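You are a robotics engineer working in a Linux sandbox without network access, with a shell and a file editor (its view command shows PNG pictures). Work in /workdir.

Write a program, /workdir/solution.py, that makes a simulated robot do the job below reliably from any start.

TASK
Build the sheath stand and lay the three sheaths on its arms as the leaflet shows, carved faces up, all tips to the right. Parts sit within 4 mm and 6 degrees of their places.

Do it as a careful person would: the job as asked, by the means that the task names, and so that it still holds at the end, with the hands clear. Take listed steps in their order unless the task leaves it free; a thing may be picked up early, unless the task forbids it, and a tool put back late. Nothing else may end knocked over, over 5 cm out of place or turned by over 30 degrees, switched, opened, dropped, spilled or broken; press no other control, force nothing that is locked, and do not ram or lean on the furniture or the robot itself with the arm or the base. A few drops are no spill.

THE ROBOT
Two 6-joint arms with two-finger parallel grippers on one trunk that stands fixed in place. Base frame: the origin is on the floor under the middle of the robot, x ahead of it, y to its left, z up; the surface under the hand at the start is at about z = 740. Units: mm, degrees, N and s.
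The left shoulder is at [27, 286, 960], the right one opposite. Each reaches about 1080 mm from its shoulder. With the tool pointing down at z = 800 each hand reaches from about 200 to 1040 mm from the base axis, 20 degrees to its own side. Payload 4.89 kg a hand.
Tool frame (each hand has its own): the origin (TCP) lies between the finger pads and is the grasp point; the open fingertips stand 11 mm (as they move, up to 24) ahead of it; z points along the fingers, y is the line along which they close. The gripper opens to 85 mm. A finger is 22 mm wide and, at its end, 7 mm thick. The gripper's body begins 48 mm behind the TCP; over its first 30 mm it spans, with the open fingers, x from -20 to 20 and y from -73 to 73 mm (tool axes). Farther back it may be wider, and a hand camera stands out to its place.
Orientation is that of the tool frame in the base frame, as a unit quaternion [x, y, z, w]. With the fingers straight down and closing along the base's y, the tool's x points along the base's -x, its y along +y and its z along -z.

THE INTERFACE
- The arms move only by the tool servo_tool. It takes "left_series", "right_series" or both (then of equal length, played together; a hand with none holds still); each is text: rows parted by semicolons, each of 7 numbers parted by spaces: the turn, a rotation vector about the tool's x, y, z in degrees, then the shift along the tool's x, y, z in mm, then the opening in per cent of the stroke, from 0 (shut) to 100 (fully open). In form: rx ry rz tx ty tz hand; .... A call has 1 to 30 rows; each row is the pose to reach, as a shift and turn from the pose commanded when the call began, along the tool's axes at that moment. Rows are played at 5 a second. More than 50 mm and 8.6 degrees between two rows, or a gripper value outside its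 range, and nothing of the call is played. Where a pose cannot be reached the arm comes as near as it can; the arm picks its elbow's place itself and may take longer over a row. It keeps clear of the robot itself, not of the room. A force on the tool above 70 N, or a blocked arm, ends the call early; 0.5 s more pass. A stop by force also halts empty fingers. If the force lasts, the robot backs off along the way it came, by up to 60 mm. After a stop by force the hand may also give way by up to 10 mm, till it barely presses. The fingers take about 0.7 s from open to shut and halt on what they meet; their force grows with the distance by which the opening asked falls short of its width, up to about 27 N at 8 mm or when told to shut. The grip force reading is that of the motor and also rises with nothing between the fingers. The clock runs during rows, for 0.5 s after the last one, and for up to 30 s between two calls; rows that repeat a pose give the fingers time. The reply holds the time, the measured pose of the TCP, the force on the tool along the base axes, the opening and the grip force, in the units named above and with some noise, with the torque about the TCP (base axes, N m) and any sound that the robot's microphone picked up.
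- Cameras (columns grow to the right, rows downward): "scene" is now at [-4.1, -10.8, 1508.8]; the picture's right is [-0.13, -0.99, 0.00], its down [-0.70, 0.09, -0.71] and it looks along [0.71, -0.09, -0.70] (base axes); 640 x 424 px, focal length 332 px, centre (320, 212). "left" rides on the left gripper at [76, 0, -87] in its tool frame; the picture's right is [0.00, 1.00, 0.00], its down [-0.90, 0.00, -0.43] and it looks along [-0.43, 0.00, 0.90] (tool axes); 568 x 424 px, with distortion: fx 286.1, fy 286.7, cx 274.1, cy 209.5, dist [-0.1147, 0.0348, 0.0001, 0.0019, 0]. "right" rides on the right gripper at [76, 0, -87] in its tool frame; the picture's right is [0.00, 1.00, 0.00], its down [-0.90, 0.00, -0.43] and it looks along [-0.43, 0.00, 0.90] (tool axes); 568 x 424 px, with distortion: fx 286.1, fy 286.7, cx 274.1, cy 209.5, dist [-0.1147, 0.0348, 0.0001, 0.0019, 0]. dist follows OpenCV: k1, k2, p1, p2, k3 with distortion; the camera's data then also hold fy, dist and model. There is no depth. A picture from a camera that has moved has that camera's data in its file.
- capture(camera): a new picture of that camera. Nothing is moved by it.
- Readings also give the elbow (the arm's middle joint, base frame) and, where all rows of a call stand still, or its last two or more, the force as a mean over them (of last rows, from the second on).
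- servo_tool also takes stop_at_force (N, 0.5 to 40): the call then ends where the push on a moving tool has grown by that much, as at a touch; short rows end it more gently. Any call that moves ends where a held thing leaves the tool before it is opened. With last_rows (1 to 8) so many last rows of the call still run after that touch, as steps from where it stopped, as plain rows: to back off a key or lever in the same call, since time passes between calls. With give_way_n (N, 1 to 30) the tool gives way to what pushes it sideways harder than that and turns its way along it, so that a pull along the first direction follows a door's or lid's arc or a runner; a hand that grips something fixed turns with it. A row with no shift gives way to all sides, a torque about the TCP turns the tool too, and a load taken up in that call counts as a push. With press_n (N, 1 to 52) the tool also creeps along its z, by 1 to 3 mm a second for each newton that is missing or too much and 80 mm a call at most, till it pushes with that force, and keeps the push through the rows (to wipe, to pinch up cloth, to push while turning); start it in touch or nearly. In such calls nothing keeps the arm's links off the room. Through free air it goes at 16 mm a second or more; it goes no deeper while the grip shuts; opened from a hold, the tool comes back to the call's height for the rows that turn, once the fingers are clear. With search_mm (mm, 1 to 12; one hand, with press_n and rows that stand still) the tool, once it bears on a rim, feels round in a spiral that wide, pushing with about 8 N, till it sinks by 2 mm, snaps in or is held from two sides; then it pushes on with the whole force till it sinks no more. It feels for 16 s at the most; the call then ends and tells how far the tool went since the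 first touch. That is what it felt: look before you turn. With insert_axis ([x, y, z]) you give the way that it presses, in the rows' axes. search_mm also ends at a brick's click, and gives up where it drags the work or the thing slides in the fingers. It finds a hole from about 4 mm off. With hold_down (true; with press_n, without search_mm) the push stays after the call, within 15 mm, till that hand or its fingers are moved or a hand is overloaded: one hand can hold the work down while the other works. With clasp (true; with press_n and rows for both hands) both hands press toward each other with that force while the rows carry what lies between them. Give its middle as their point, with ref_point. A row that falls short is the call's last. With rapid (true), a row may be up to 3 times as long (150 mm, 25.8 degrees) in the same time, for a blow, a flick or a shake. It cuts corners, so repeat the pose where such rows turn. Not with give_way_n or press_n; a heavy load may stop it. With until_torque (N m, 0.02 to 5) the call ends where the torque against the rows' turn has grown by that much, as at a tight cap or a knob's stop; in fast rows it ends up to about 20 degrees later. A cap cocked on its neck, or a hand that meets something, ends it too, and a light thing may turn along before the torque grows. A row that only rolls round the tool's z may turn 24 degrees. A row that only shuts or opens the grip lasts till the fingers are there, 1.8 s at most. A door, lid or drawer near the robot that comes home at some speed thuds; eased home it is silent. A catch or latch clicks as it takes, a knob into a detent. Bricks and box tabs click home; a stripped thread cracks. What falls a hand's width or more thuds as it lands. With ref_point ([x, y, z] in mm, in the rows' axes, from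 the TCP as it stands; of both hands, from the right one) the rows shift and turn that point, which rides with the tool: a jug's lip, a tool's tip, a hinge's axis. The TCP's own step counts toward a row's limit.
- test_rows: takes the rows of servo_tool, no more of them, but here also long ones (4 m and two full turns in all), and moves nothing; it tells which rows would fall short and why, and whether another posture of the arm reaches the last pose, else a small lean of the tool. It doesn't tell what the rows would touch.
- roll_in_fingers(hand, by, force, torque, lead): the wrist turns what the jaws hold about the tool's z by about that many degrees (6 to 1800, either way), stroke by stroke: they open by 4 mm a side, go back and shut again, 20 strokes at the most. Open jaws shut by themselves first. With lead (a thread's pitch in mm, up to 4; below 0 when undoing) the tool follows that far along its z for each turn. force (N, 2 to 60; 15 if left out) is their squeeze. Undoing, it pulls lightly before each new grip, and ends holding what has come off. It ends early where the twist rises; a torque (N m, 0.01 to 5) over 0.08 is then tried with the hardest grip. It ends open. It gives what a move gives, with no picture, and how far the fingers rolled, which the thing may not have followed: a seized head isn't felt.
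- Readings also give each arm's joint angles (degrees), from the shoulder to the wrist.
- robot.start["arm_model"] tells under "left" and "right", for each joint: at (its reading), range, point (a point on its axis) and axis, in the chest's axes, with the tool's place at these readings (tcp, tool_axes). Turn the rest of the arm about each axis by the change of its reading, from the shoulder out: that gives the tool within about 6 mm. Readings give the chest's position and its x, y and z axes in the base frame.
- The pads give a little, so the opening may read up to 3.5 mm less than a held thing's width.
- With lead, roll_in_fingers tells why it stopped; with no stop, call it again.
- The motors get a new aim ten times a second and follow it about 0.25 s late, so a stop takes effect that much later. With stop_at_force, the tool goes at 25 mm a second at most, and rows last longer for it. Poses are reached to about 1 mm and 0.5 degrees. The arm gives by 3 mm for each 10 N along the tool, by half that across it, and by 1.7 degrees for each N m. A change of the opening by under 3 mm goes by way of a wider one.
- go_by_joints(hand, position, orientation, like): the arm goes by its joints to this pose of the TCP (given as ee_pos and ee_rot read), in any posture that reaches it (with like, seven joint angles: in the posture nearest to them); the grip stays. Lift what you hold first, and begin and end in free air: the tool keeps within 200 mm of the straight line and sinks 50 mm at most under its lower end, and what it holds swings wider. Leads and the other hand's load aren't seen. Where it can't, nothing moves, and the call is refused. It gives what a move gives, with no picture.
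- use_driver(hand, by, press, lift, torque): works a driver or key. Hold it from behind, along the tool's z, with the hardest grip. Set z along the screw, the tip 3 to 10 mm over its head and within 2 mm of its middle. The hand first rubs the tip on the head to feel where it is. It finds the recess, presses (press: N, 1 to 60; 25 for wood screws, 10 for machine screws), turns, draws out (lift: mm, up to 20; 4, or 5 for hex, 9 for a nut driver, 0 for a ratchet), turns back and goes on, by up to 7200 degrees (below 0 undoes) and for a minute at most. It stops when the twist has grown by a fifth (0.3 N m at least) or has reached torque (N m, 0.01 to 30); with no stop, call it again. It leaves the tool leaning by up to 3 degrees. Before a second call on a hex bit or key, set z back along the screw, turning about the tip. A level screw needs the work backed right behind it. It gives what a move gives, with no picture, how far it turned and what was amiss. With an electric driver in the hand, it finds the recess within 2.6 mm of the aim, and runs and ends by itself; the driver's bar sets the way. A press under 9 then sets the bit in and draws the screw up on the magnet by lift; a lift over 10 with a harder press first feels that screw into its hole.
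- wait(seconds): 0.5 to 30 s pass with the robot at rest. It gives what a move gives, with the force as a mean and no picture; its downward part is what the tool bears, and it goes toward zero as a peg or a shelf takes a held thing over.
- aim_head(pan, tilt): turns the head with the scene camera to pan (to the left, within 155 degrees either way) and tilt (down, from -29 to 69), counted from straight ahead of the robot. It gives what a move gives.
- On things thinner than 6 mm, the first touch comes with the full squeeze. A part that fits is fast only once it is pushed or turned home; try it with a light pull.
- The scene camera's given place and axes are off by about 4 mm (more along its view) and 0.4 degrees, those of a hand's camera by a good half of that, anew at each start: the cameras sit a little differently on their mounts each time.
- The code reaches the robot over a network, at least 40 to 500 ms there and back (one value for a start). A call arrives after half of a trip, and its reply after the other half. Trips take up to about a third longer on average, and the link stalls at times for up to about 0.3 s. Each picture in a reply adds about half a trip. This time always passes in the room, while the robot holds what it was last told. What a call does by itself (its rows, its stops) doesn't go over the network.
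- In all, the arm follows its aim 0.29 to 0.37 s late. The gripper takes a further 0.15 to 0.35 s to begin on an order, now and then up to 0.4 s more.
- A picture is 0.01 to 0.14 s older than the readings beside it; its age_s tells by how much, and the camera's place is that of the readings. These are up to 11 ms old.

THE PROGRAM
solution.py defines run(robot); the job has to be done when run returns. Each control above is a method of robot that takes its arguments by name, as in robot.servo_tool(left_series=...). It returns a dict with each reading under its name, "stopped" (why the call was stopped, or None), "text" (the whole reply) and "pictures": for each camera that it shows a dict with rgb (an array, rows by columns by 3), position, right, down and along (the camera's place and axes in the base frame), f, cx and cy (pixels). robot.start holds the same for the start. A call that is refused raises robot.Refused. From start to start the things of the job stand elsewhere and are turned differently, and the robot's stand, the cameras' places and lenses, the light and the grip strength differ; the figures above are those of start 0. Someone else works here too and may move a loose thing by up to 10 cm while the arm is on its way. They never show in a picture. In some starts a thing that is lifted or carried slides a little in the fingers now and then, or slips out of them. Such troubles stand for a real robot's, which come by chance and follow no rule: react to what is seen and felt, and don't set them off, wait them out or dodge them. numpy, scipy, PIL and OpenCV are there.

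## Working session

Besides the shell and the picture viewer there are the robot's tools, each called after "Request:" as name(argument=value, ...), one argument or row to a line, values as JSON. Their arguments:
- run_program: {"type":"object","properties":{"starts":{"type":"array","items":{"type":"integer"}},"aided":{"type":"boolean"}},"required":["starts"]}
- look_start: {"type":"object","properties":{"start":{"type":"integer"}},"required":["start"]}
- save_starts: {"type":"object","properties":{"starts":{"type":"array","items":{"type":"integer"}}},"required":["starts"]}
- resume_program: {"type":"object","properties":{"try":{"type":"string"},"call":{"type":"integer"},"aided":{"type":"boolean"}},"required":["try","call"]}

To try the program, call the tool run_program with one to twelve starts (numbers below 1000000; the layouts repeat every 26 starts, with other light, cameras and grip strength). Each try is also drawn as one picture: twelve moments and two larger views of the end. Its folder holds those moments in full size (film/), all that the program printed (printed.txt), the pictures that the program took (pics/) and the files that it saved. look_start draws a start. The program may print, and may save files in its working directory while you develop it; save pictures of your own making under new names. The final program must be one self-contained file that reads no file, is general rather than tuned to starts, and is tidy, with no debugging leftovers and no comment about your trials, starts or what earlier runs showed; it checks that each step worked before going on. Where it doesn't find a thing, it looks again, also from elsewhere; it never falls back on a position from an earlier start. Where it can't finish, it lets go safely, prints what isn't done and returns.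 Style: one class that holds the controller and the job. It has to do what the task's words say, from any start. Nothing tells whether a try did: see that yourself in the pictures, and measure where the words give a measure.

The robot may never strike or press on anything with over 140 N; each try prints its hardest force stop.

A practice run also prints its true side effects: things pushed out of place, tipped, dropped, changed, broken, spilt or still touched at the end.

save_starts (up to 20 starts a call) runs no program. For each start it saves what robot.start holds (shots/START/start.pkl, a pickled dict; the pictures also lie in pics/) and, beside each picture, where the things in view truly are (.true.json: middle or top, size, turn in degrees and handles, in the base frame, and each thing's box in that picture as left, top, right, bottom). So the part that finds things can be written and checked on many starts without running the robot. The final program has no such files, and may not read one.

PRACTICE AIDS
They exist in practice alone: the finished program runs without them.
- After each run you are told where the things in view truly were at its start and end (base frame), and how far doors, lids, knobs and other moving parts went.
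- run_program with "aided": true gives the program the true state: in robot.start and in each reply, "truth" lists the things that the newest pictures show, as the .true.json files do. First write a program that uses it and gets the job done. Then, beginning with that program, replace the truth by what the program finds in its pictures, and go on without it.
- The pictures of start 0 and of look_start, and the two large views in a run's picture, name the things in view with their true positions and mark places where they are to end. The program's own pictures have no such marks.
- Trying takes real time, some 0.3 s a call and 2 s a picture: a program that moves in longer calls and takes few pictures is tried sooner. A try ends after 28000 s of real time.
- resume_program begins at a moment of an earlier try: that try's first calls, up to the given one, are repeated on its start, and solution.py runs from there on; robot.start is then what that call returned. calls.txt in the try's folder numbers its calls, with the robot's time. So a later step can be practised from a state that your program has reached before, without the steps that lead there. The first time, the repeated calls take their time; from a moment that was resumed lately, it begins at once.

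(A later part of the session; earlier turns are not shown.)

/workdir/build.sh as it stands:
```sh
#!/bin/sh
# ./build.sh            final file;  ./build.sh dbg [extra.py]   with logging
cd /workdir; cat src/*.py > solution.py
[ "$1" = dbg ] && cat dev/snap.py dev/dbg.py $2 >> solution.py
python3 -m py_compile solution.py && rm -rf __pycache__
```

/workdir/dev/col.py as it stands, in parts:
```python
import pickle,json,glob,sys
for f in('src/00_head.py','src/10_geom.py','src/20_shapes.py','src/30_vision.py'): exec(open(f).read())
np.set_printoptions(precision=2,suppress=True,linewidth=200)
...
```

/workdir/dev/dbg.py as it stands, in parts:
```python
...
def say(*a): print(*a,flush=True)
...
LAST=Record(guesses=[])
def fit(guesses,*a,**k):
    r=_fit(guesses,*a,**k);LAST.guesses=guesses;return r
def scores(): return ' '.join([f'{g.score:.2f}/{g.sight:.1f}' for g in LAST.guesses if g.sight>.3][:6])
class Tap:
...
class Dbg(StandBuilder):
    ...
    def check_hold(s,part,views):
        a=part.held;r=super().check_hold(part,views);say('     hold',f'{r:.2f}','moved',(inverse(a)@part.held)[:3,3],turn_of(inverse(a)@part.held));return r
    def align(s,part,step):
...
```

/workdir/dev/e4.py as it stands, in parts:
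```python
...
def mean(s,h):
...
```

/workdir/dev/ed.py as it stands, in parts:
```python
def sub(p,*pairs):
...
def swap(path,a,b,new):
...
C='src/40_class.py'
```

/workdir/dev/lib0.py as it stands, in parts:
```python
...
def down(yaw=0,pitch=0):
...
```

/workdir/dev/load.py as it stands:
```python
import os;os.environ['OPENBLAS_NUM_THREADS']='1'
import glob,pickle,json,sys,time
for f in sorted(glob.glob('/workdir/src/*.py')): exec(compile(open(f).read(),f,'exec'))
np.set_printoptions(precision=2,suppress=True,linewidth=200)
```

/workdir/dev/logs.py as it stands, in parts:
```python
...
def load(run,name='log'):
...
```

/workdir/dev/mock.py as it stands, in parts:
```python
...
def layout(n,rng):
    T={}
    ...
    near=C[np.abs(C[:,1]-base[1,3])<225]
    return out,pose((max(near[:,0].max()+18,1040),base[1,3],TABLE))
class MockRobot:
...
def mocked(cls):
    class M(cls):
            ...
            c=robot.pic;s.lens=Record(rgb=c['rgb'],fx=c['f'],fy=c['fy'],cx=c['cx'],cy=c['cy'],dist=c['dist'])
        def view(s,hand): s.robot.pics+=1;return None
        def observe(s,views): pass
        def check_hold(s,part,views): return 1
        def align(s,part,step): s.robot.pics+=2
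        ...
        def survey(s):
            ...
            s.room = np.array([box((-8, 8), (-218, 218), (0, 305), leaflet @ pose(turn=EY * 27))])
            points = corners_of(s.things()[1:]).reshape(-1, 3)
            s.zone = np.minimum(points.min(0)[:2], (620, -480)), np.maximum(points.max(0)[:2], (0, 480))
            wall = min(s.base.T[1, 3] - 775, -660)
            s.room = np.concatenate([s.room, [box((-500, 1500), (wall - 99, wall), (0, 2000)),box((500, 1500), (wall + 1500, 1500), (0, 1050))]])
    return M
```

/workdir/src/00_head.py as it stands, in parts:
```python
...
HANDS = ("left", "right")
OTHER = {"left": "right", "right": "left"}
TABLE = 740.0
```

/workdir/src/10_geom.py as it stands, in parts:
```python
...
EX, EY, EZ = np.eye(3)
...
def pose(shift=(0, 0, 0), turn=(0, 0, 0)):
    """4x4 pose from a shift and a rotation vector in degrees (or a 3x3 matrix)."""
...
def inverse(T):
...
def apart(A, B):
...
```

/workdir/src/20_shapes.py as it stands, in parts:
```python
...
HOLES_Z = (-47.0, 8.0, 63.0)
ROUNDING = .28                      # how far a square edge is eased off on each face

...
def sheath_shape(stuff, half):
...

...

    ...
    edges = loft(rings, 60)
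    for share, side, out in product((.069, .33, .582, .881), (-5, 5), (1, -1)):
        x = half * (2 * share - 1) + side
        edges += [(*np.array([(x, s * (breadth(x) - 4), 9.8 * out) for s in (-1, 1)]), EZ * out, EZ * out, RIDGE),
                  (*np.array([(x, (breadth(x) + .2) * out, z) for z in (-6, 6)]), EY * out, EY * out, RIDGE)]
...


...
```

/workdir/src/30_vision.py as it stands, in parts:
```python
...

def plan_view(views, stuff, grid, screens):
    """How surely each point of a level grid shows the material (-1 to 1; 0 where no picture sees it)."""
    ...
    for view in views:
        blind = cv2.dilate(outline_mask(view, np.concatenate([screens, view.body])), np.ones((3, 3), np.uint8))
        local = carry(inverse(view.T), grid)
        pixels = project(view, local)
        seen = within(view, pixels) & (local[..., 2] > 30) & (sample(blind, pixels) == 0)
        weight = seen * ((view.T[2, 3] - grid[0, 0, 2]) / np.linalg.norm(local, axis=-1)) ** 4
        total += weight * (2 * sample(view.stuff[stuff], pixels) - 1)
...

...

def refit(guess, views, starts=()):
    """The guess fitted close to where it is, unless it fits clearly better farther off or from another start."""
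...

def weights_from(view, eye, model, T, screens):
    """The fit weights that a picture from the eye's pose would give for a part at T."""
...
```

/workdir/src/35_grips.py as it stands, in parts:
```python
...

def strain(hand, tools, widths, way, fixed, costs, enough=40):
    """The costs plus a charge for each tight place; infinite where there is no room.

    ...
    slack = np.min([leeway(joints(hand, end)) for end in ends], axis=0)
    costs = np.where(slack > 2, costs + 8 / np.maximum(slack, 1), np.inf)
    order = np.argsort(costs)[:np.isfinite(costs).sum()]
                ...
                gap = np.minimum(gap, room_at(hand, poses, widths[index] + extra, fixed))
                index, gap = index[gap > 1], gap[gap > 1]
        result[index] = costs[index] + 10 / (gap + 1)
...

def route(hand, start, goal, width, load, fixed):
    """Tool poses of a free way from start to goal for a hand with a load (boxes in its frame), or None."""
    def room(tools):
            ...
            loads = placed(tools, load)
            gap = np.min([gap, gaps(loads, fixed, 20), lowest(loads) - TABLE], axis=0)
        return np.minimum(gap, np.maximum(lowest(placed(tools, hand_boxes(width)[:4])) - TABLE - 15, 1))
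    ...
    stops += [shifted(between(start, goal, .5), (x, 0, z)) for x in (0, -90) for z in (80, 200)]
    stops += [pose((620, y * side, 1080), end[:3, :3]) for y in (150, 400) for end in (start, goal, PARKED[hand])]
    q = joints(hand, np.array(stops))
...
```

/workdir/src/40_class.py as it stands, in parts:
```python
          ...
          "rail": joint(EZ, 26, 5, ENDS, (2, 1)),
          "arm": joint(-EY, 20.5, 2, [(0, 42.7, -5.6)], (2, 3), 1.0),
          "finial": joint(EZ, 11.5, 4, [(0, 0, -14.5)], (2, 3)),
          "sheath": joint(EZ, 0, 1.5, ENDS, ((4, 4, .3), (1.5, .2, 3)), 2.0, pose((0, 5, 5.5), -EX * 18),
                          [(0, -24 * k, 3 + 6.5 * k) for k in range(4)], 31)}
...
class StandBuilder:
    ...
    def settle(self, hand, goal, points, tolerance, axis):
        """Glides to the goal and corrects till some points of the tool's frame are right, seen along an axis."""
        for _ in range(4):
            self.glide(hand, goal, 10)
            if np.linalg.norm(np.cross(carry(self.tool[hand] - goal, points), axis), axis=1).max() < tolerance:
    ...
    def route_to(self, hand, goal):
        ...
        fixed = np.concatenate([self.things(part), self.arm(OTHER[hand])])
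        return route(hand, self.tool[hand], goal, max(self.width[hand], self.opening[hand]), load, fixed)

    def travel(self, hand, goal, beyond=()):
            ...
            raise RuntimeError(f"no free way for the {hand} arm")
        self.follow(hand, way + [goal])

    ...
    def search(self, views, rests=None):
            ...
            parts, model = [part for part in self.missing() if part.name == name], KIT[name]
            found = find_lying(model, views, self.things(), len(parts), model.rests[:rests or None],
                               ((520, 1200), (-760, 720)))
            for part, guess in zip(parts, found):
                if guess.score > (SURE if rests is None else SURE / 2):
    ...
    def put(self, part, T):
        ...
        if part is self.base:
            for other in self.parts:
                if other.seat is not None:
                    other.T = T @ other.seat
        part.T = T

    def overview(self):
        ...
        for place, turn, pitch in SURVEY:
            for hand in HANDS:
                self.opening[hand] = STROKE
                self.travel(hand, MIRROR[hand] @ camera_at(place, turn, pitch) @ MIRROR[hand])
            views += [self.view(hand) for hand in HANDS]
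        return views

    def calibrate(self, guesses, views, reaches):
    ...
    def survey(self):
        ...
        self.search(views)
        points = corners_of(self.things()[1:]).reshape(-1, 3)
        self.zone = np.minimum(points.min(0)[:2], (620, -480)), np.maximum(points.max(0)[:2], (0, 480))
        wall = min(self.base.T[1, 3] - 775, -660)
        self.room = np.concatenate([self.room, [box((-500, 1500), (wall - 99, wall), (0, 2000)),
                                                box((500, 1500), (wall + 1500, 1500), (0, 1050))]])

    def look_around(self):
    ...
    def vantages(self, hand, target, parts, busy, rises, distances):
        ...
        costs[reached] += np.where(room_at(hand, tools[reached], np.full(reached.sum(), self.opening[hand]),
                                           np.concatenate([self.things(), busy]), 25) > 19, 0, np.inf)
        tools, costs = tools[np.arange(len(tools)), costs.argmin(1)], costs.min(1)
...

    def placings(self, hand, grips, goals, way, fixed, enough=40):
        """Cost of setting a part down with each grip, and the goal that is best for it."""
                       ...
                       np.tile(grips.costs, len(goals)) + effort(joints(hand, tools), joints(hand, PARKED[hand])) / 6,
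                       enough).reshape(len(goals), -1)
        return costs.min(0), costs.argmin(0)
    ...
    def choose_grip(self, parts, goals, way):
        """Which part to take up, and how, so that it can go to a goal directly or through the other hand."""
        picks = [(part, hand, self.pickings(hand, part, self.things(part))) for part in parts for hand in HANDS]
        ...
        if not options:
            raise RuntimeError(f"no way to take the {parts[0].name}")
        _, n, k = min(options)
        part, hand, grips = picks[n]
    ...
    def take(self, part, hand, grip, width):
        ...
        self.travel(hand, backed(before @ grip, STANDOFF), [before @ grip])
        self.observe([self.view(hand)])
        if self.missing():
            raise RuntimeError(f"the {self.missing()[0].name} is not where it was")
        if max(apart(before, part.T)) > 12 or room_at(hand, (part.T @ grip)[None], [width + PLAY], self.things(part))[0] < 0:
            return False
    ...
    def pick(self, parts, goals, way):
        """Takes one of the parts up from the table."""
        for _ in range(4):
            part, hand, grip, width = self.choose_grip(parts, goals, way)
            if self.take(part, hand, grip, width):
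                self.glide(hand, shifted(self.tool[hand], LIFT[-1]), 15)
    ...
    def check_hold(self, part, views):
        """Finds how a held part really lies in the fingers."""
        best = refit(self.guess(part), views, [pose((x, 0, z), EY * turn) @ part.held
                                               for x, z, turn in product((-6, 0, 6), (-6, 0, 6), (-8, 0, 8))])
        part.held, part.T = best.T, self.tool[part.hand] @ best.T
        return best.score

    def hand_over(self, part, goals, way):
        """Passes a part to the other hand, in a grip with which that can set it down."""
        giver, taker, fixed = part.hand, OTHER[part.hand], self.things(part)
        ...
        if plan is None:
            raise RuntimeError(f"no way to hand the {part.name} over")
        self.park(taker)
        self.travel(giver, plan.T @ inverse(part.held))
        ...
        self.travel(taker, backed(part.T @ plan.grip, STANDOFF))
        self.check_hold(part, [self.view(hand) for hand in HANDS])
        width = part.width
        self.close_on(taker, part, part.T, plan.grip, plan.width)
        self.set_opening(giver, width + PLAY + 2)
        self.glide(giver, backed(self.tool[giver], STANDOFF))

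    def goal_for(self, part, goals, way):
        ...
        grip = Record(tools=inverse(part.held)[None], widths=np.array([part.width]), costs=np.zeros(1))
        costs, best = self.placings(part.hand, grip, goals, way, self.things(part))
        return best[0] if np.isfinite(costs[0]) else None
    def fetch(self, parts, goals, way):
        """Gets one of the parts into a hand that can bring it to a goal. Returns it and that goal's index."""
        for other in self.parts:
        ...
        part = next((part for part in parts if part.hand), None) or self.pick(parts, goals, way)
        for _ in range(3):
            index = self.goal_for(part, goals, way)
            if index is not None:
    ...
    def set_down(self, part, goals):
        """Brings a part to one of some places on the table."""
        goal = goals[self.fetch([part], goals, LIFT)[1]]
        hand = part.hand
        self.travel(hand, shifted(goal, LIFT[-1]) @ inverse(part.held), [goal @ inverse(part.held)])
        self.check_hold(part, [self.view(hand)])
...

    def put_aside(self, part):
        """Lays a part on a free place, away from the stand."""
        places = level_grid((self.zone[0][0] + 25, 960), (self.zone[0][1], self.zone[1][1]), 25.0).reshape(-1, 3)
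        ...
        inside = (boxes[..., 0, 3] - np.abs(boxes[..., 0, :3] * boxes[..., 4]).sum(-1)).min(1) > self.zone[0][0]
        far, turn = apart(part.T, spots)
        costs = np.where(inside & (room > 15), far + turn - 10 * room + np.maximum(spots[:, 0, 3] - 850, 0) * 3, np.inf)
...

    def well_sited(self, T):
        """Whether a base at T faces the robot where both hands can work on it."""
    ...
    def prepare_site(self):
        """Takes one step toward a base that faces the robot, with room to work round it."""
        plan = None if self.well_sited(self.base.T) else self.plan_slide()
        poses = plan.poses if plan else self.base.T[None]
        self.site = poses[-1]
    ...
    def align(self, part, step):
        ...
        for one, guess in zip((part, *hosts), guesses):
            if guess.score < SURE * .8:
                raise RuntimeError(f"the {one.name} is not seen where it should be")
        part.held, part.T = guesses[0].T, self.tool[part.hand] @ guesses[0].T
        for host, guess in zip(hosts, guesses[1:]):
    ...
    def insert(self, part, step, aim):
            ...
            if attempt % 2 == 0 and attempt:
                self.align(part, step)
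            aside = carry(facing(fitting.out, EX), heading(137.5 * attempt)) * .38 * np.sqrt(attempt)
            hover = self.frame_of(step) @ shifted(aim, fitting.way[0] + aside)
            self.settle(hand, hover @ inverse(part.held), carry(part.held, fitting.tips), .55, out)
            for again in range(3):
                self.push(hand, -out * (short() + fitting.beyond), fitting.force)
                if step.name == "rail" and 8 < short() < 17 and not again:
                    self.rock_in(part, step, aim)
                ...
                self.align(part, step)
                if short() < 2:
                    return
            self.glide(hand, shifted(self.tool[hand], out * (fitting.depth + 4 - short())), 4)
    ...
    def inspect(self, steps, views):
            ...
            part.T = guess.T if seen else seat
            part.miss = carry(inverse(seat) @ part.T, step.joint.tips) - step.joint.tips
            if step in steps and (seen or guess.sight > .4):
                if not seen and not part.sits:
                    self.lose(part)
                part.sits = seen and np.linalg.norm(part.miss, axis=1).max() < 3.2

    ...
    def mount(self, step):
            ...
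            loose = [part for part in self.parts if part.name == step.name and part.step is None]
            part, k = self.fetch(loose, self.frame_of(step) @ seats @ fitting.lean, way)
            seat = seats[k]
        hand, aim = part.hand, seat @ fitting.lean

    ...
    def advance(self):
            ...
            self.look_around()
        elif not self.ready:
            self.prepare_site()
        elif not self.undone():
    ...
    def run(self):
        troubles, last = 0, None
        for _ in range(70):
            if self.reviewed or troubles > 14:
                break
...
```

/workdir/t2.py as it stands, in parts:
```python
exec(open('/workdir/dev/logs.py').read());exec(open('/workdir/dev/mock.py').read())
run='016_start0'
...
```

```bash
cd /workdir && cat dev/ed.py && cat > t.py <<'E'
exec(open('/workdir/dev/ed.py').read())
V='src/30_vision.py';G='src/35_grips.py';S='src/20_shapes.py'
sub(S,("ROUNDING = .28 ","BANDS = (-.862, -.34, .164, .762)   # on a sheath, in half lengths from its middle\nARCS = ((-.64, 16.5), (-.5, -16.5), (-.17, 16.5), (0, -16.5), (.345, 16.5), (.5, -16.5))\nROUNDING = .28 "),
("""    for share, side, out in product((.069, .33, .582, .881), (-5, 5), (1, -1)):
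        x = half * (2 * share - 1) + side
""","""    for band, side, out in product(BANDS, (-5, 5), (1, -1)):
        x = half * band + side
"""))
swap(V,"def refit(","def weights_from(",'''def refit(guess, views, *rings):
    """The guess fitted close to where it is, unless it fits clearly better farther off.

    Each ring holds further poses to start from; it is tried only while the fit is poor.
    """
    rings = ([guess.T], *rings)
    fit([guess], views, (3, 3, 2, 2))
    for starts, enough in zip(rings, (1, .6, .48)):
        if guess.score < enough:
            rivals = [Record(**{**vars(guess), "T": T}) for T in starts]
            for k in range(0, len(rivals), 50):
                fit(rivals[k:k + 50], views, SEEK)
            best = max(rivals, key=lambda rival: rival.score)
            guess = best if best.score > guess.score + .06 else guess
    return guess


def carved(view, model, T, screens):
    """Whether the face toward +z of a sheath at T shows its carved arcs; None if too little of it is seen."""
    half = model.half[0]
    grid = level_grid((20 - half, .7 * half), (-12, 12.1), .5, 9.7)
    x, y = grid[..., 0], grid[..., 1]
    pixels = project(view, carry(inverse(view.T) @ T, grid))
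    grey = cv2.GaussianBlur(np.log(sample(view.rgb, pixels).sum(2) + 30.0), (0, 0), 1.6)
    marks = np.abs(cv2.Sobel(grey, -1, 0, 2))
    wood = in_sight(view, pixels, screens, 9) & (np.min([np.abs(x - half * band) for band in BANDS], 0) > 10)
    off = np.min([np.abs(np.hypot(x - half * along, y - across) - 15.2) for along, across in ARCS], 0)
    arcs, plain = marks[wood & (off < 1.5) & (np.abs(y) > 3)], marks[wood & (off > 3.5)]
    return arcs.mean() > 2.1 * plain.mean() if min(len(arcs), len(plain)) > 400 else None


''')
sub(V,('''def plan_view(views, stuff, grid, screens):''','''def in_sight(view, pixels, screens, margin=3):
    """Which pixel places are in the picture, and clear of the robot and the screens."""
    blind = cv2.dilate(outline_mask(view, np.concatenate([screens, view.body])), np.ones((margin, margin), np.uint8))
    return within(view, pixels, margin) & (sample(blind, pixels) == 0)


def plan_view(views, stuff, grid, screens):'''),
('''        blind = cv2.dilate(outline_mask(view, np.concatenate([screens, view.body])), np.ones((3, 3), np.uint8))
        local = carry(inverse(view.T), grid)
        pixels = project(view, local)
        seen = within(view, pixels) & (local[..., 2] > 30) & (sample(blind, pixels) == 0)
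''','''        local = carry(inverse(view.T), grid)
        pixels = project(view, local)
        seen = in_sight(view, pixels, screens) & (local[..., 2] > 30)
'''))
sub(G,('''def route(hand, start, goal, width, load, fixed):
    """Tool poses of a free way from start to goal for a hand with a load (boxes in its frame), or None."""''',
'''def route(hand, start, goal, width, load, fixed, front):
    """Tool poses of a free way from start to goal for a hand, or None.

    Its load, boxes in the tool's frame, is kept over the table, which begins at x = front.
    """'''),
("gaps(loads, fixed, 20), lowest(loads) - TABLE], axis=0)","gaps(loads, fixed, 20), lowest(loads) - TABLE, loads[..., 0, 3].mean(1) - front], axis=0)"),
("""    stops += [pose((620, y * side, 1080), end[:3, :3]) for y in (150, 400) for end in (start, goal, PARKED[hand])]""",
"""    stops += [pose((x, y * side, 1080), end[:3, :3])
              for x, y in product((600, 710), (150, 400)) for end in (start, goal, PARKED[hand])]"""))
sub(C,
('"arm": joint(-EY, 20.5, 2, [(0, 42.7, -5.6)], (2, 3), 1.0),','"arm": joint(-EY, 20.5, 2, [(0, 42.7, -5.6)], (2, 3), 2.0),'),
("pose((0, 5, 5.5), -EX * 18),","pose((0, 5.8, 5.5), (-18, 0, .6)),"),
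("""        return route(hand, self.tool[hand], goal, max(self.width[hand], self.opening[hand]), load, fixed)""",
"""        if room_at(hand, goal[None], [self.opening[hand] or self.width[hand]], fixed)[0] < -2:
            return None
        width = max(self.width[hand], self.opening[hand])
        return route(hand, self.tool[hand], goal, width, load, fixed, self.zone[0][0] + 10 if part else 0)"""),
("""        points = corners_of(self.things()[1:]).reshape(-1, 3)
        self.zone = np.minimum(points.min(0)[:2], (620, -480)), np.maximum(points.max(0)[:2], (0, 480))
        wall = min(self.base.T[1, 3] - 775, -660)
        self.room = np.concatenate([self.room, [box((-500, 1500), (wall - 99, wall), (0, 2000)),
                                                box((500, 1500), (wall + 1500, 1500), (0, 1050))]])
""","""        self.furnish(leaflet)

    def furnish(self, leaflet):
        \"\"\"Notes the wall, the next bench and the part of the table to work on, going by the leaflet in its middle.\"\"\"
        x, y = leaflet[:2, 3]
        self.zone = (x - 465, y - 520), (x, y + 520)
        self.room = np.concatenate([self.room[:1], [box((-500, 1500), (y - 900, y - 775), (0, 2000)),
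                                                    box((500, 1500), (y + 725, 1500), (0, 1050))]])
"""),
("""                                           np.concatenate([self.things(), busy]), 25) > 19, 0, np.inf)""",
"""                                           np.concatenate([self.things(), busy, self.arm(OTHER[hand])]), 25) > 24, 0, np.inf)"""),
("""        self.observe([self.view(hand)])
        if self.missing():
            raise RuntimeError(f"the {self.missing()[0].name} is not where it was")
""","""        view = self.view(hand)
        self.observe([view])
        if self.missing():
            raise RuntimeError(f"the {self.missing()[0].name} is not where it was")
        if "sheath" in part.name:
            top = part.T @ pose(turn=EX * 180 * (part.T[2, 2] < 0))
            faces = {True: top, False: top @ pose(turn=EX * 180), None: part.T}
            part.T = faces[carved(view, part.model, top, self.things(part))]
"""),
("""        best = refit(self.guess(part), views, [pose((x, 0, z), EY * turn) @ part.held
                                               for x, z, turn in product((-6, 0, 6), (-6, 0, 6), (-8, 0, 8))])
        part.held, part.T = best.T, self.tool[part.hand] @ best.T
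        return best.score
""","""        rings = [[pose((6 * x, 0, 6 * z), EY * 8 * turn) @ part.held for x, z, turn in product(steps, repeat=3)]
                 for steps in (range(-1, 2), range(-3, 4))]
        best = refit(self.guess(part), views, *rings)
        if best.score < SURE * .8:
            return False
        part.held, part.T = best.T, self.tool[part.hand] @ best.T
        return True
"""),
('''"""Finds how a held part really lies in the fingers."""''','''"""Finds how a held part really lies in the fingers. Returns whether it was seen."""'''),
("""        self.check_hold(part, [self.view(hand) for hand in HANDS])
        width = part.width
        self.close_on(taker, part, part.T, plan.grip, plan.width)
        self.set_opening(giver, width + PLAY + 2)
        self.glide(giver, backed(self.tool[giver], STANDOFF))
""","""        if not self.check_hold(part, [self.view(hand) for hand in HANDS]):
            raise RuntimeError(f"the {part.name} is not seen in the {giver} hand")
        if room_at(taker, (part.T @ plan.grip)[None], [plan.width + PLAY], self.arm(giver))[0] > 7:
            width = part.width
            self.close_on(taker, part, part.T, plan.grip, plan.width)
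            self.set_opening(giver, width + PLAY + 2)
            self.glide(giver, backed(self.tool[giver], STANDOFF))
"""),
("""        for _ in range(3):
            index = self.goal_for""","""        for _ in range(4):
            index = self.goal_for"""),
("""    def placings(self, hand, grips, goals, way, fixed, enough=40):""","""    def placings(self, hand, grips, goals, way, fixed, enough=40, least=1.5):"""),
("""                       enough).reshape(len(goals), -1)""","""                       enough, least).reshape(len(goals), -1)"""),
("""self.placings(part.hand, grip, goals, way, self.things(part))""","""self.placings(part.hand, grip, goals, way, self.things(part), least=-.5)"""),
("""                self.push(hand, -out * (short() + fitting.beyond), fitting.force)
                if step.name == "rail" """,""" """[:0]+"""                self.push(hand, -out * (short() + fitting.beyond), fitting.force * (1 + bool(again)))
                if step.name == "rail" """),
("""                if short() < 2:
                    return""","""                if short() < 1 + again / 2:
                    return"""),
("""        self.align(part, step)
        for shift in shifts[:-1]""","""        self.align(part, step)
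        if self.goal_for(part, (self.frame_of(step) @ aim)[None], way) is None:
            raise RuntimeError(f"the {part.name} has slid too far in the fingers")
        for shift in shifts[:-1]"""),
("""            part.miss = carry(inverse(seat) @ part.T, step.joint.tips) - step.joint.tips
""","""            part.miss = carry(inverse(seat) @ part.T, step.joint.tips / 2) - step.joint.tips / 2
"""),
("np.linalg.norm(part.miss, axis=1).max() < 3.2","np.linalg.norm(part.miss, axis=1).max() < 3"),
("range(70):\n            if self.reviewed or troubles > 14:","range(100):\n            if self.reviewed or troubles > 19:"),
)
sub(G,("def strain(hand, tools, widths, way, fixed, costs, enough=40):","def strain(hand, tools, widths, way, fixed, costs, enough=40, least=1.0):"),
("infinite where there is no room.","infinite where there is less than the least room."),
("index, gap = index[gap > 1], gap[gap > 1]","index, gap = index[gap > least], gap[gap > least]"),
("np.where(slack > 2,","np.where(slack > 1 + least,"))
sub('dev/mock.py',("""            points = corners_of(s.things()[1:]).reshape(-1, 3)
            s.zone = np.minimum(points.min(0)[:2], (620, -480)), np.maximum(points.max(0)[:2], (0, 480))
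            wall = min(s.base.T[1, 3] - 775, -660)
            s.room = np.concatenate([s.room, [box((-500, 1500), (wall - 99, wall), (0, 2000)),box((500, 1500), (wall + 1500, 1500), (0, 1050))]])
""","            s.furnish(leaflet)\n"),("return out,pose((max(near[:,0].max()+18,1040),base[1,3],TABLE))","return out,pose((max(near[:,0].max()+18,1040,C[:,0].min()+440),base[1,3],TABLE))"),
("def view(s,hand): s.robot.pics+=1;return None","def view(s,hand): s.robot.pics+=1;return None\n        global carved\n        def carved(*a): return None"))
sub('dev/dbg.py',("say('     hold',f'{r:.2f}','moved'","say('     hold',r,f'{LAST.best:.2f}','moved'"),("def scores():","_refit=refit\ndef refit(*a):\n    g=_refit(*a);LAST.best=g.score;return g\n_carved=carved\ndef carved(*a):\n    r=_carved(*a);say('     carved',r);return r\ndef scores():"))
E
python3 t.py; grep -n "faces = " -B3 -A3 src/40_class.py
```

```text
def sub(p,*pairs):
    p='/workdir/'+p;s=open(p).read()
    for a,b in pairs:
        assert s.count(a)==1,(a,s.count(a))
        s=s.replace(a,b)
    open(p,'w').write(s)
def swap(path,a,b,new):
    s=open('/workdir/'+path).read();i=s.index(a);j=s.index(b,i);open('/workdir/'+path,'w').write(s[:i]+new+s[j:])
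C='src/40_class.py'
410-            raise RuntimeError(f"the {self.missing()[0].name} is not where it was")
411-        if "sheath" in part.name:
412-            top = part.T @ pose(turn=EX * 180 * (part.T[2, 2] < 0))
413:            faces = {True: top, False: top @ pose(turn=EX * 180), None: part.T}
414-            part.T = faces[carved(view, part.model, top, self.things(part))]
415-        if max(apart(before, part.T)) > 12 or room_at(hand, (part.T @ grip)[None], [width + PLAY], self.things(part))[0] < 0:
416-            return False
```

```bash
cd /workdir && cat > t.py <<'E'
exec(open('/workdir/dev/ed.py').read())
sub(C,
("""            found = find_lying(model, views, self.things(), len(parts), model.rests[:rests or None],
                               ((520, 1200), (-760, 720)))
""","""            riders = [part for part in self.parts if part.step and name == "base"]
            core = np.concatenate([model.core] + [placed(part.seat, part.model.core) for part in riders])
            found = find_lying(Record(**{**vars(model), "core": core}), views, self.things(*riders), len(parts),
                               model.rests[:rests], ((520, 1260), (-790, 770)))
"""),
("""            if guess.score < SURE * .8:
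                raise RuntimeError(f"the {one.name} is not seen where""","""            if guess.score < SURE * .8:
                self.observe(views)
                raise RuntimeError(f"the {one.name} is not seen where"""),
("""        plan = None if self.well_sited(self.base.T) else self.plan_slide()
""","""        self.empty_hands()
        plan = None if self.well_sited(self.base.T) else self.plan_slide()
"""),
("""        for other in self.parts:
            if other.hand and other not in parts:
                self.put_aside(other)
""","""        self.empty_hands(parts)
"""),
("""    def well_sited(self, T):""","""    def empty_hands(self, kept=()):
        for part in self.parts:
            if part.hand and part not in kept:
                self.put_aside(part)

    def well_sited(self, T):"""),
("""            for hand in HANDS:
                if self.load_of(hand):
                    self.put_aside(self.load_of(hand))
            self.observe(self.overview())""","""            self.empty_hands()
            self.observe(self.overview())"""),
("""        for hand in HANDS:
            with suppress(RuntimeError, self.robot.Refused):
                if self.load_of(hand):
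                    self.put_aside(self.load_of(hand))
                self.park(hand)
""","""        for hand in HANDS:
            with suppress(RuntimeError, self.robot.Refused):
                self.empty_hands()
                self.park(hand)
"""),
("""        elif not self.ready:
""","""        elif not self.ready or not self.sitter(STEPS[0]) and max(apart(self.base.T, self.site)) > 15:
"""),
("""        self.empty_hands()
        plan = None""","""        self.ready = False
        self.empty_hands()
        plan = None"""),
("""                self.travel(hand, MIRROR[hand] @ camera_at(place, turn, pitch) @ MIRROR[hand])
            views +=""","""                self.follow(hand, self.route_to(hand, MIRROR[hand] @ camera_at(place, turn, pitch) @ MIRROR[hand]) or [])
            views +="""),
)
E
python3 t.py; sed -i 's/way + \[goal\]/way + [goal]/' src/40_class.py; (python3 dev/runmock.py 0 6 21 & python3 dev/runmock.py 9 12 1 ; wait)
```

```text
== 0: sim 611 calls 259 pics 126 cpu 128  arm:r(down 643,-247) arm:r(down 718,-497) bas:r(slid 890,-120,-100 by 74 tilt 0) upr:l>r upr:l>r rai:l>r arm:r arm:r arm:r arm:r arm:r arm:r fin:r fin:r dar:r-22>l40 red:r9>l-40 pal:r-23>l30
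== 9: sim 620 calls 261 pics 127 cpu 134  arm:r(down 669,-353) arm:r(down 644,-153) red:r-12(down 744,-528) bas:r(slid 860,-100,-100 by 141 tilt 10) upr:l upr:l>r rai:l>r arm:r arm:r arm:r arm:r arm:l arm:r fin:l fin:l dar:r-23>l30 red:r-23>l30 pal:r-23>l30
== 6: sim 643 calls 269 pics 129 cpu 155  arm:l(down 717,211) red:r-12(down 667,-314) bas:l(slid 875,-40,-30 by -114 tilt 30) arm:l(down 692,411) bas:l(slid 890,0,-90 by -60 tilt 10) upr:l upr:l>r rai:l>r arm:l arm:l arm:l arm:r arm:l arm:r fin:l fin:l dar:r-22>l40 red:r-22>l40 pal:r-22>l30
== 12: sim 599 calls 253 pics 125 cpu 155  upr:l(down 656,531) arm:l(down 606,206) arm:r(down 631,-144) bas:l(slid 830,100,-90 by 166 tilt 0) upr:l upr:l>r rai:l arm:l arm:l arm:l arm:l arm:l arm:r fin:l fin:l dar:r-23>l30 red:r-22>l40 pal:r-23>l30
FAIL no way to take the finial ['advance', 'mount', 'fetch', 'pick', 'choose_grip']
== 1: sim 387 calls 162 pics 87 cpu 48  arm:r(down 698,49) bas:l(slid 920,-100,-80 by -9 tilt 40) upr:l>r upr:l>r rai:l>r arm:r arm:r arm:r arm:r arm:r arm:r fin:l
== 21: sim 584 calls 244 pics 122 cpu 81  arm:r(down 663,-302) red:r-12(down 713,-452) bas:l(slid 860,-20,-90 by -148 tilt 0) upr:l upr:l>r rai:l arm:l arm:r arm:l arm:r arm:l arm:r fin:l fin:l dar:r-22>l40 red:r-23>l30 pal:r-23>l30
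```

```bash
cd /workdir && cat > t.py <<'E'
exec(open('/workdir/dev/ed.py').read())
sub(C,
('''so that it can go to a goal directly or through the other hand."""''','''so that it can go to a goal directly or through the other hand; or None."""'''),
('''            raise RuntimeError(f"no way to take the {parts[0].name}")
''','''            return None
'''),
('''        """Takes one of the parts up from the table."""
        for _ in range(4):
            part, hand, grip, width = self.choose_grip(parts, goals, way)
            if self.take''','''        """Takes one of the parts up from the table. Returns it, or None if no grip suits."""
        for _ in range(4):
            choice = self.choose_grip(parts, goals, way)
            if choice is None:
                return None
            part, hand, grip, width = choice
            if self.take'''),
('''in a grip with which that can set it down."""''','''in a grip with which that can set it down. Returns False if none does."""'''),
('''            raise RuntimeError(f"no way to hand the {part.name} over")
''','''            return False
'''),
('''            self.glide(giver, backed(self.tool[giver], STANDOFF))

''','''            self.glide(giver, backed(self.tool[giver], STANDOFF))
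        return True

'''),
('''Returns it and that goal's index."""''','''Returns it and that goal's index, or None."""'''),
('''        for _ in range(4):
            index = self.goal_for(part, goals, way)
            if index is not None:
                return part, index
            self.hand_over(part, goals, way)
        raise RuntimeError(f"no grip on the {part.name} suits")
''','''        for _ in range(4 if part else 0):
            index = self.goal_for(part, goals, way)
            if index is not None:
                return part, index
            if not self.hand_over(part, goals, way):
                break
        return None
'''),
('''        goal = goals[self.fetch([part], goals, LIFT)[1]]
        hand = part.hand
''','''        fetched = self.fetch([part], goals, LIFT)
        if fetched is None:
            raise RuntimeError(f"no way to move the {part.name}")
        hand, goal = part.hand, goals[fetched[1]]
'''),
('''            part, k = self.fetch(loose, self.frame_of(step) @ seats @ fitting.lean, way)
            seat = seats[k]
''','''            fetched = self.fetch(loose, self.frame_of(step) @ seats @ fitting.lean, way)
            if fetched is None:
                return self.put_aside(max(loose, key=lambda part: bool(part.hand)))
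            part, seat = fetched[0], seats[fetched[1]]
'''))
E
python3 t.py; cat > dev/dropmock.py <<'E'
exec(open('/workdir/dev/load.py').read());exec(open('/workdir/dev/mock.py').read());exec(open('/workdir/dev/snap.py').read())
import traceback
def case(seed,names):
    rng=np.random.default_rng(seed);n=int(rng.choice([2,4,5,13,14,15,17,18,19,23,24,25]))
    r=MockRobot(n);b=mocked(StandBuilder)(r,n);b.survey();b.site=b.base.T;b.ready=True
    b.reserved=np.array([box((-190, 190), (-150, 300), (-14, 200), b.site)])
    name=rng.choice(names);step=rng.choice([s for s in STEPS if name in s.name])
    for s in STEPS[:step.number]:
        p=b.parts[s.number+1];p.step=s;p.seat=s.seat;p.T=b.base.T@s.seat;p.sits=True
    for s in STEPS[step.number+1:]:
        if s.name==step.name: b.parts[s.number+1].name='x';b.parts[s.number+1].model=KIT[s.name]
    p=b.parts[step.number+1];ups=[u for u in p.model.rests[1:]]
    while True:
        at=b.base.T[:2,3]+rng.uniform((-260,-330),(80,330));up=ups[rng.integers(len(ups))];T=lying(p.model,up,at,rng.uniform(0,360))
        if gaps(placed(T,p.model.boxes)[None],b.things(p))[0]>1 and T[0,3]>b.zone[0][0]: break
    p.T=T
    for h in HANDS: b.park(h)
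    t=time.process_time();msg='ok'
    try:
        for k in range(5):
            if b.sitter(step): break
            b.mount(step)
        else: msg='LOOP'
    except RuntimeError as e: msg=f'FAIL {e} {[f.name for f in traceback.extract_tb(e.__traceback__)][1:]}'
    print(seed,n,step.number,step.name,up,carry(inverse(b.base.T),T[:3,3]).round(0),'gap',gaps(placed(T,p.model.boxes)[None],b.things(p))[0].round(0),''.join(b.notes),msg,f'cpu {time.process_time()-t:.0f}',flush=True)
    return b,p,step
if len(sys.argv)>3:
  for seed in range(int(sys.argv[1]),int(sys.argv[2])): case(seed,sys.argv[3:])
E
(python3 dev/dropmock.py 0 24 finial arm > /tmp/a.txt & python3 dev/dropmock.py 100 116 upright rail sheath >/tmp/b.txt; wait); cat /tmp/a.txt /tmp/b.txt
```

```text
0 24 6 arm [1. 0. 0.] [ 287. -283.   -9.] gap 24.0  arm:r>l ok cpu 9
1 15 7 arm [-1. -0. -0.] [-292. -216.   -9.] gap 30.0  arm:l>r ok cpu 7
2 24 9 finial [1. 0. 0.] [269. -16.  -3.] gap 3.0  FAIL no way to move the finial ['mount', 'put_aside', 'set_down', 'set_down'] cpu 0
3 23 9 finial [1. 0. 0.] [  -4. -114.   -3.] gap 25.0  fin:r ok cpu 3
4 19 8 arm [-1. -0. -0.] [-219.  -95.   -9.] gap 30.0  arm:l>r ok cpu 5
5 19 3 arm [1. 0. 0.] [-85.  96.  -9.] gap 4.0  FAIL no way to move the arm ['mount', 'put_aside', 'set_down', 'set_down'] cpu 0
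6 15 6 arm [1. 0. 0.] [  85. -133.   -9.] gap 14.0  arm:r>l ok cpu 6
7 25 7 arm [1. 0. 0.] [  36. -173.   -9.] gap 30.0  arm:r>l ok cpu 5
8 19 9 finial [1. 0. 0.] [-214. -116.   -3.] gap 30.0  fin:l ok cpu 2
9 15 8 arm [1. 0. 0.] [-182.  -58.   -9.] gap 15.0  arm:l>r ok cpu 5
10 23 4 arm [1. 0. 0.] [-157. -192.   -9.] gap 30.0  arm:l>r ok cpu 6
11 4 10 finial [1. 0. 0.] [-107.  -86.   -3.] gap 1.0  FAIL no way to move the finial ['mount', 'put_aside', 'set_down', 'set_down'] cpu 0
12 18 10 finial [1. 0. 0.] [ 186. -220.   -3.] gap 24.0  fin:r ok cpu 1
13 24 7 arm [1. 0. 0.] [  12. -235.   -9.] gap 28.0  arm:r ok cpu 2
14 4 6 arm [1. 0. 0.] [-238.  -21.   -9.] gap 30.0  arm:l>r ok cpu 4
15 25 7 arm [1. 0. 0.] [-144. -210.   -9.] gap 30.0  arm:r>l ok cpu 4
16 17 7 arm [1. 0. 0.] [  80. -236.   -9.] gap 16.0  arm:r>l ok cpu 8
17 19 3 arm [-1. -0. -0.] [-364. -171.   -9.] gap 30.0  arm:l>r ok cpu 6
18 24 9 finial [1. 0. 0.] [ 253. -197.   -3.] gap 30.0  fin:r ok cpu 3
19 18 9 finial [1. 0. 0.] [-186.    7.   -3.] gap 30.0  fin:l ok cpu 2
20 24 9 finial [1. 0. 0.] [ -41. -215.   -3.] gap 30.0  fin:r ok cpu 2
21 13 5 arm [-1. -0. -0.] [167. 122.  -9.] gap 27.0  arm:r>l ok cpu 2
22 23 10 finial [1. 0. 0.] [-136. -211.   -3.] gap 30.0  fin:r ok cpu 2
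23 2 5 arm [1. 0. 0.] [195.  40.  -9.] gap 16.0  arm:r>l ok cpu 4
100 23 11 dark sheath [-0. -0. -1.] [ 273. -207.   -4.] gap 8.0  dar:r-23>l40 ok cpu 7
101 13 13 pale sheath [-0. -0. -1.] [-176. -224.   -4.] gap 30.0  pal:l-22>r20 ok cpu 8
102 15 1 upright [-0. -1. -0.] [-256. -107.   13.] gap 30.0  upr:l ok cpu 3
103 17 0 upright [0. 1. 0.] [   3. -111.   13.] gap 15.0  upr:l>r ok cpu 4
104 19 12 red sheath [-0. -0. -1.] [-218.   -3.   -4.] gap 30.0  red:l9>r-40 ok cpu 6
105 13 2 rail [0. 1. 0.] [-200. -246.   -8.] gap 30.0  rai:l ok cpu 3
106 17 12 red sheath [-0. -0. -1.] [   4. -219.   -4.] gap 21.0  red:l-23>r30 ok cpu 5
107 4 2 rail [-0. -0. -1.] [ 259. -246.   -1.] gap 7.0  rai:r>l ok cpu 6
108 2 13 pale sheath [-0. -0. -1.] [ 110. -214.   -4.] gap 30.0  pal:l-22>r30 ok cpu 6
109 17 2 rail [-0. -0. -1.] [-335.  -46.   -1.] gap 30.0  rai:r>l ok cpu 6
110 18 12 red sheath [-0. -0. -1.] [287.   3.  -4.] gap 14.0  red:r2>l-40 ok cpu 7
111 15 1 upright [-0. -1. -0.] [  59. -232.   13.] gap 13.0  upr:r ok cpu 2
112 5 1 upright [-0. -1. -0.] [-152. -240.   13.] gap 30.0  upr:l ok cpu 2
113 13 1 upright [-0. -1. -0.] [-322.   -3.   13.] gap 1.0  upr:l ok cpu 4
114 4 13 pale sheath [-0. -0. -1.] [-135. -113.   -4.] gap 16.0  pal:l10>r-40 ok cpu 6
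115 18 11 dark sheath [-0. -0. -1.] [-220.  -49.   -4.] gap 30.0  dar:l-23>r40 ok cpu 5
```

```bash
cd /workdir && (python3 dev/runmock.py 1 3 7 & python3 dev/runmock.py 25 16 20 ; wait); cat > dev/sum.py <<'E'
"""python3 dev/sum.py RUN : troubles and true end errors of each start of a run"""
import sys,glob,re
for d in sorted(glob.glob(f'/workdir/runs/{sys.argv[1]}_*'),key=lambda d:int(d.split('start')[1])):
    t=open(d+'/printed.txt').read();L=t.splitlines()
    tries=[len(re.findall(r'push [12]\d\.\d went \d\.\d STOP',s)) for s in t.split('MOUNT ')[1:] if s.split()[0] in('arm','upright','finial')]
    print('==',d.split('/')[-1],L[-1][:80],'| retries',''.join(str(k) if k<10 else f'({k})' for k in tries),'rocks',t.count('rocked'))
    for l in L:
        if re.match(r'(!!!|   LOST|Traceback|\w*Error)',l) or re.match(r' +hold False| +carved (False|None)',l) or re.match(r'      [a-z ]+ False',l): print('    ',l[:int(sys.argv[2]) if len(sys.argv)>2 else 170])
        m=re.match(r' +hold True (\S+) moved \[(.*?)\] \[(.*?)\]',l)
        if m and (max(abs(float(x)) for x in m[2].split())>4 or max(abs(float(x)) for x in m[3].split())>5): print('    ',l.strip())
E
./build.sh dbg
```

```text
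== 25: sim 539 calls 226 pics 117 cpu 72  fin:l(down 672,218) upr:l upr:l>r rai:l arm:l arm:l arm:l arm:l arm:l arm:r fin:l fin:l dar:r-22>l40 red:r-22>l40 pal:r-23>l30
== 1: sim 633 calls 270 pics 129 cpu 99  arm:r(down 698,49) bas:l(slid 920,-100,-80 by -9 tilt 40) upr:l>r upr:l>r rai:l>r arm:r arm:r arm:r arm:r arm:r arm:r fin:l fin:l(down 848,324) fin:l(down 798,324) fin:r dar:r10>l-30 red:r-23>l40 pal:r-22>l40
== 3: sim 551 calls 231 pics 118 cpu 72  bas:l(slid 920,60,-80 by 19 tilt 20) upr:l upr:l>r rai:l arm:l arm:r arm:l arm:r arm:l arm:l>r fin:l fin:r dar:r-22>l40 red:r-22>l40 pal:r-23>l30
== 16: sim 684 calls 284 pics 133 cpu 159  arm:l(down 703,503) arm:l(down 628,478) arm:l(down 603,78) arm:r(down 728,-447) fin:r(down 603,-322) bas:l(slid 800,20,-80 by -163 tilt 20) upr:l>r upr:l>r rai:l arm:l arm:l arm:l arm:l arm:r arm:l fin:l fin:r dar:r-23>l40 red:r10>l-30 pal:r-23>l40
== 7: sim 597 calls 250 pics 123 cpu 90  arm:l(down 630,49) bas:l(slid 875,60,-90 by 99 tilt 20) upr:l>r upr:l>r rai:l arm:l arm:l arm:l arm:l arm:l arm:l>r fin:l fin:l dar:r-23>l30 red:r-32>l30 pal:r-23>l30
== 20: sim 555 calls 232 pics 119 cpu 64  arm:l(down 682,103) bas:l(slid 920,100,-80 by -4 tilt 10) upr:l upr:l>r rai:l arm:l arm:r arm:l arm:r arm:l arm:l fin:l fin:l dar:r-22>l40 red:r-22>l40 pal:r2>l-40
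```

```bash
cd /workdir && cat > t.py <<'E'
exec(open('/workdir/dev/ed.py').read())
sub(C,
('''    def put_aside(self, part):
        """Lays a part on a free place, away from the stand."""''','''    def put_aside(self, part, near=None):
        """Lays a part on a free place away from the stand, near where it is or near a given point."""'''),
("far, turn = apart(part.T, spots)","far, turn = apart(part.T if near is None else pose(near, part.T[:3, :3]), spots)"),
("return self.put_aside(max(loose, key=lambda part: bool(part.hand)))","return self.put_aside(max(loose, key=lambda part: bool(part.hand)), carry(self.base.T, -EY * 220))"))
E
python3 t.py; python3 dev/runmock.py 1; ./build.sh dbg
```

```text
== 1: sim 620 calls 260 pics 126 cpu 87  arm:r(down 698,49) bas:l(slid 920,-100,-80 by -9 tilt 40) upr:l>r upr:l>r rai:l>r arm:r arm:r arm:r arm:r arm:r arm:r fin:l fin:l(down 698,-126) fin:r dar:r10>l-30 red:r-23>l40 pal:r-22>l40
```

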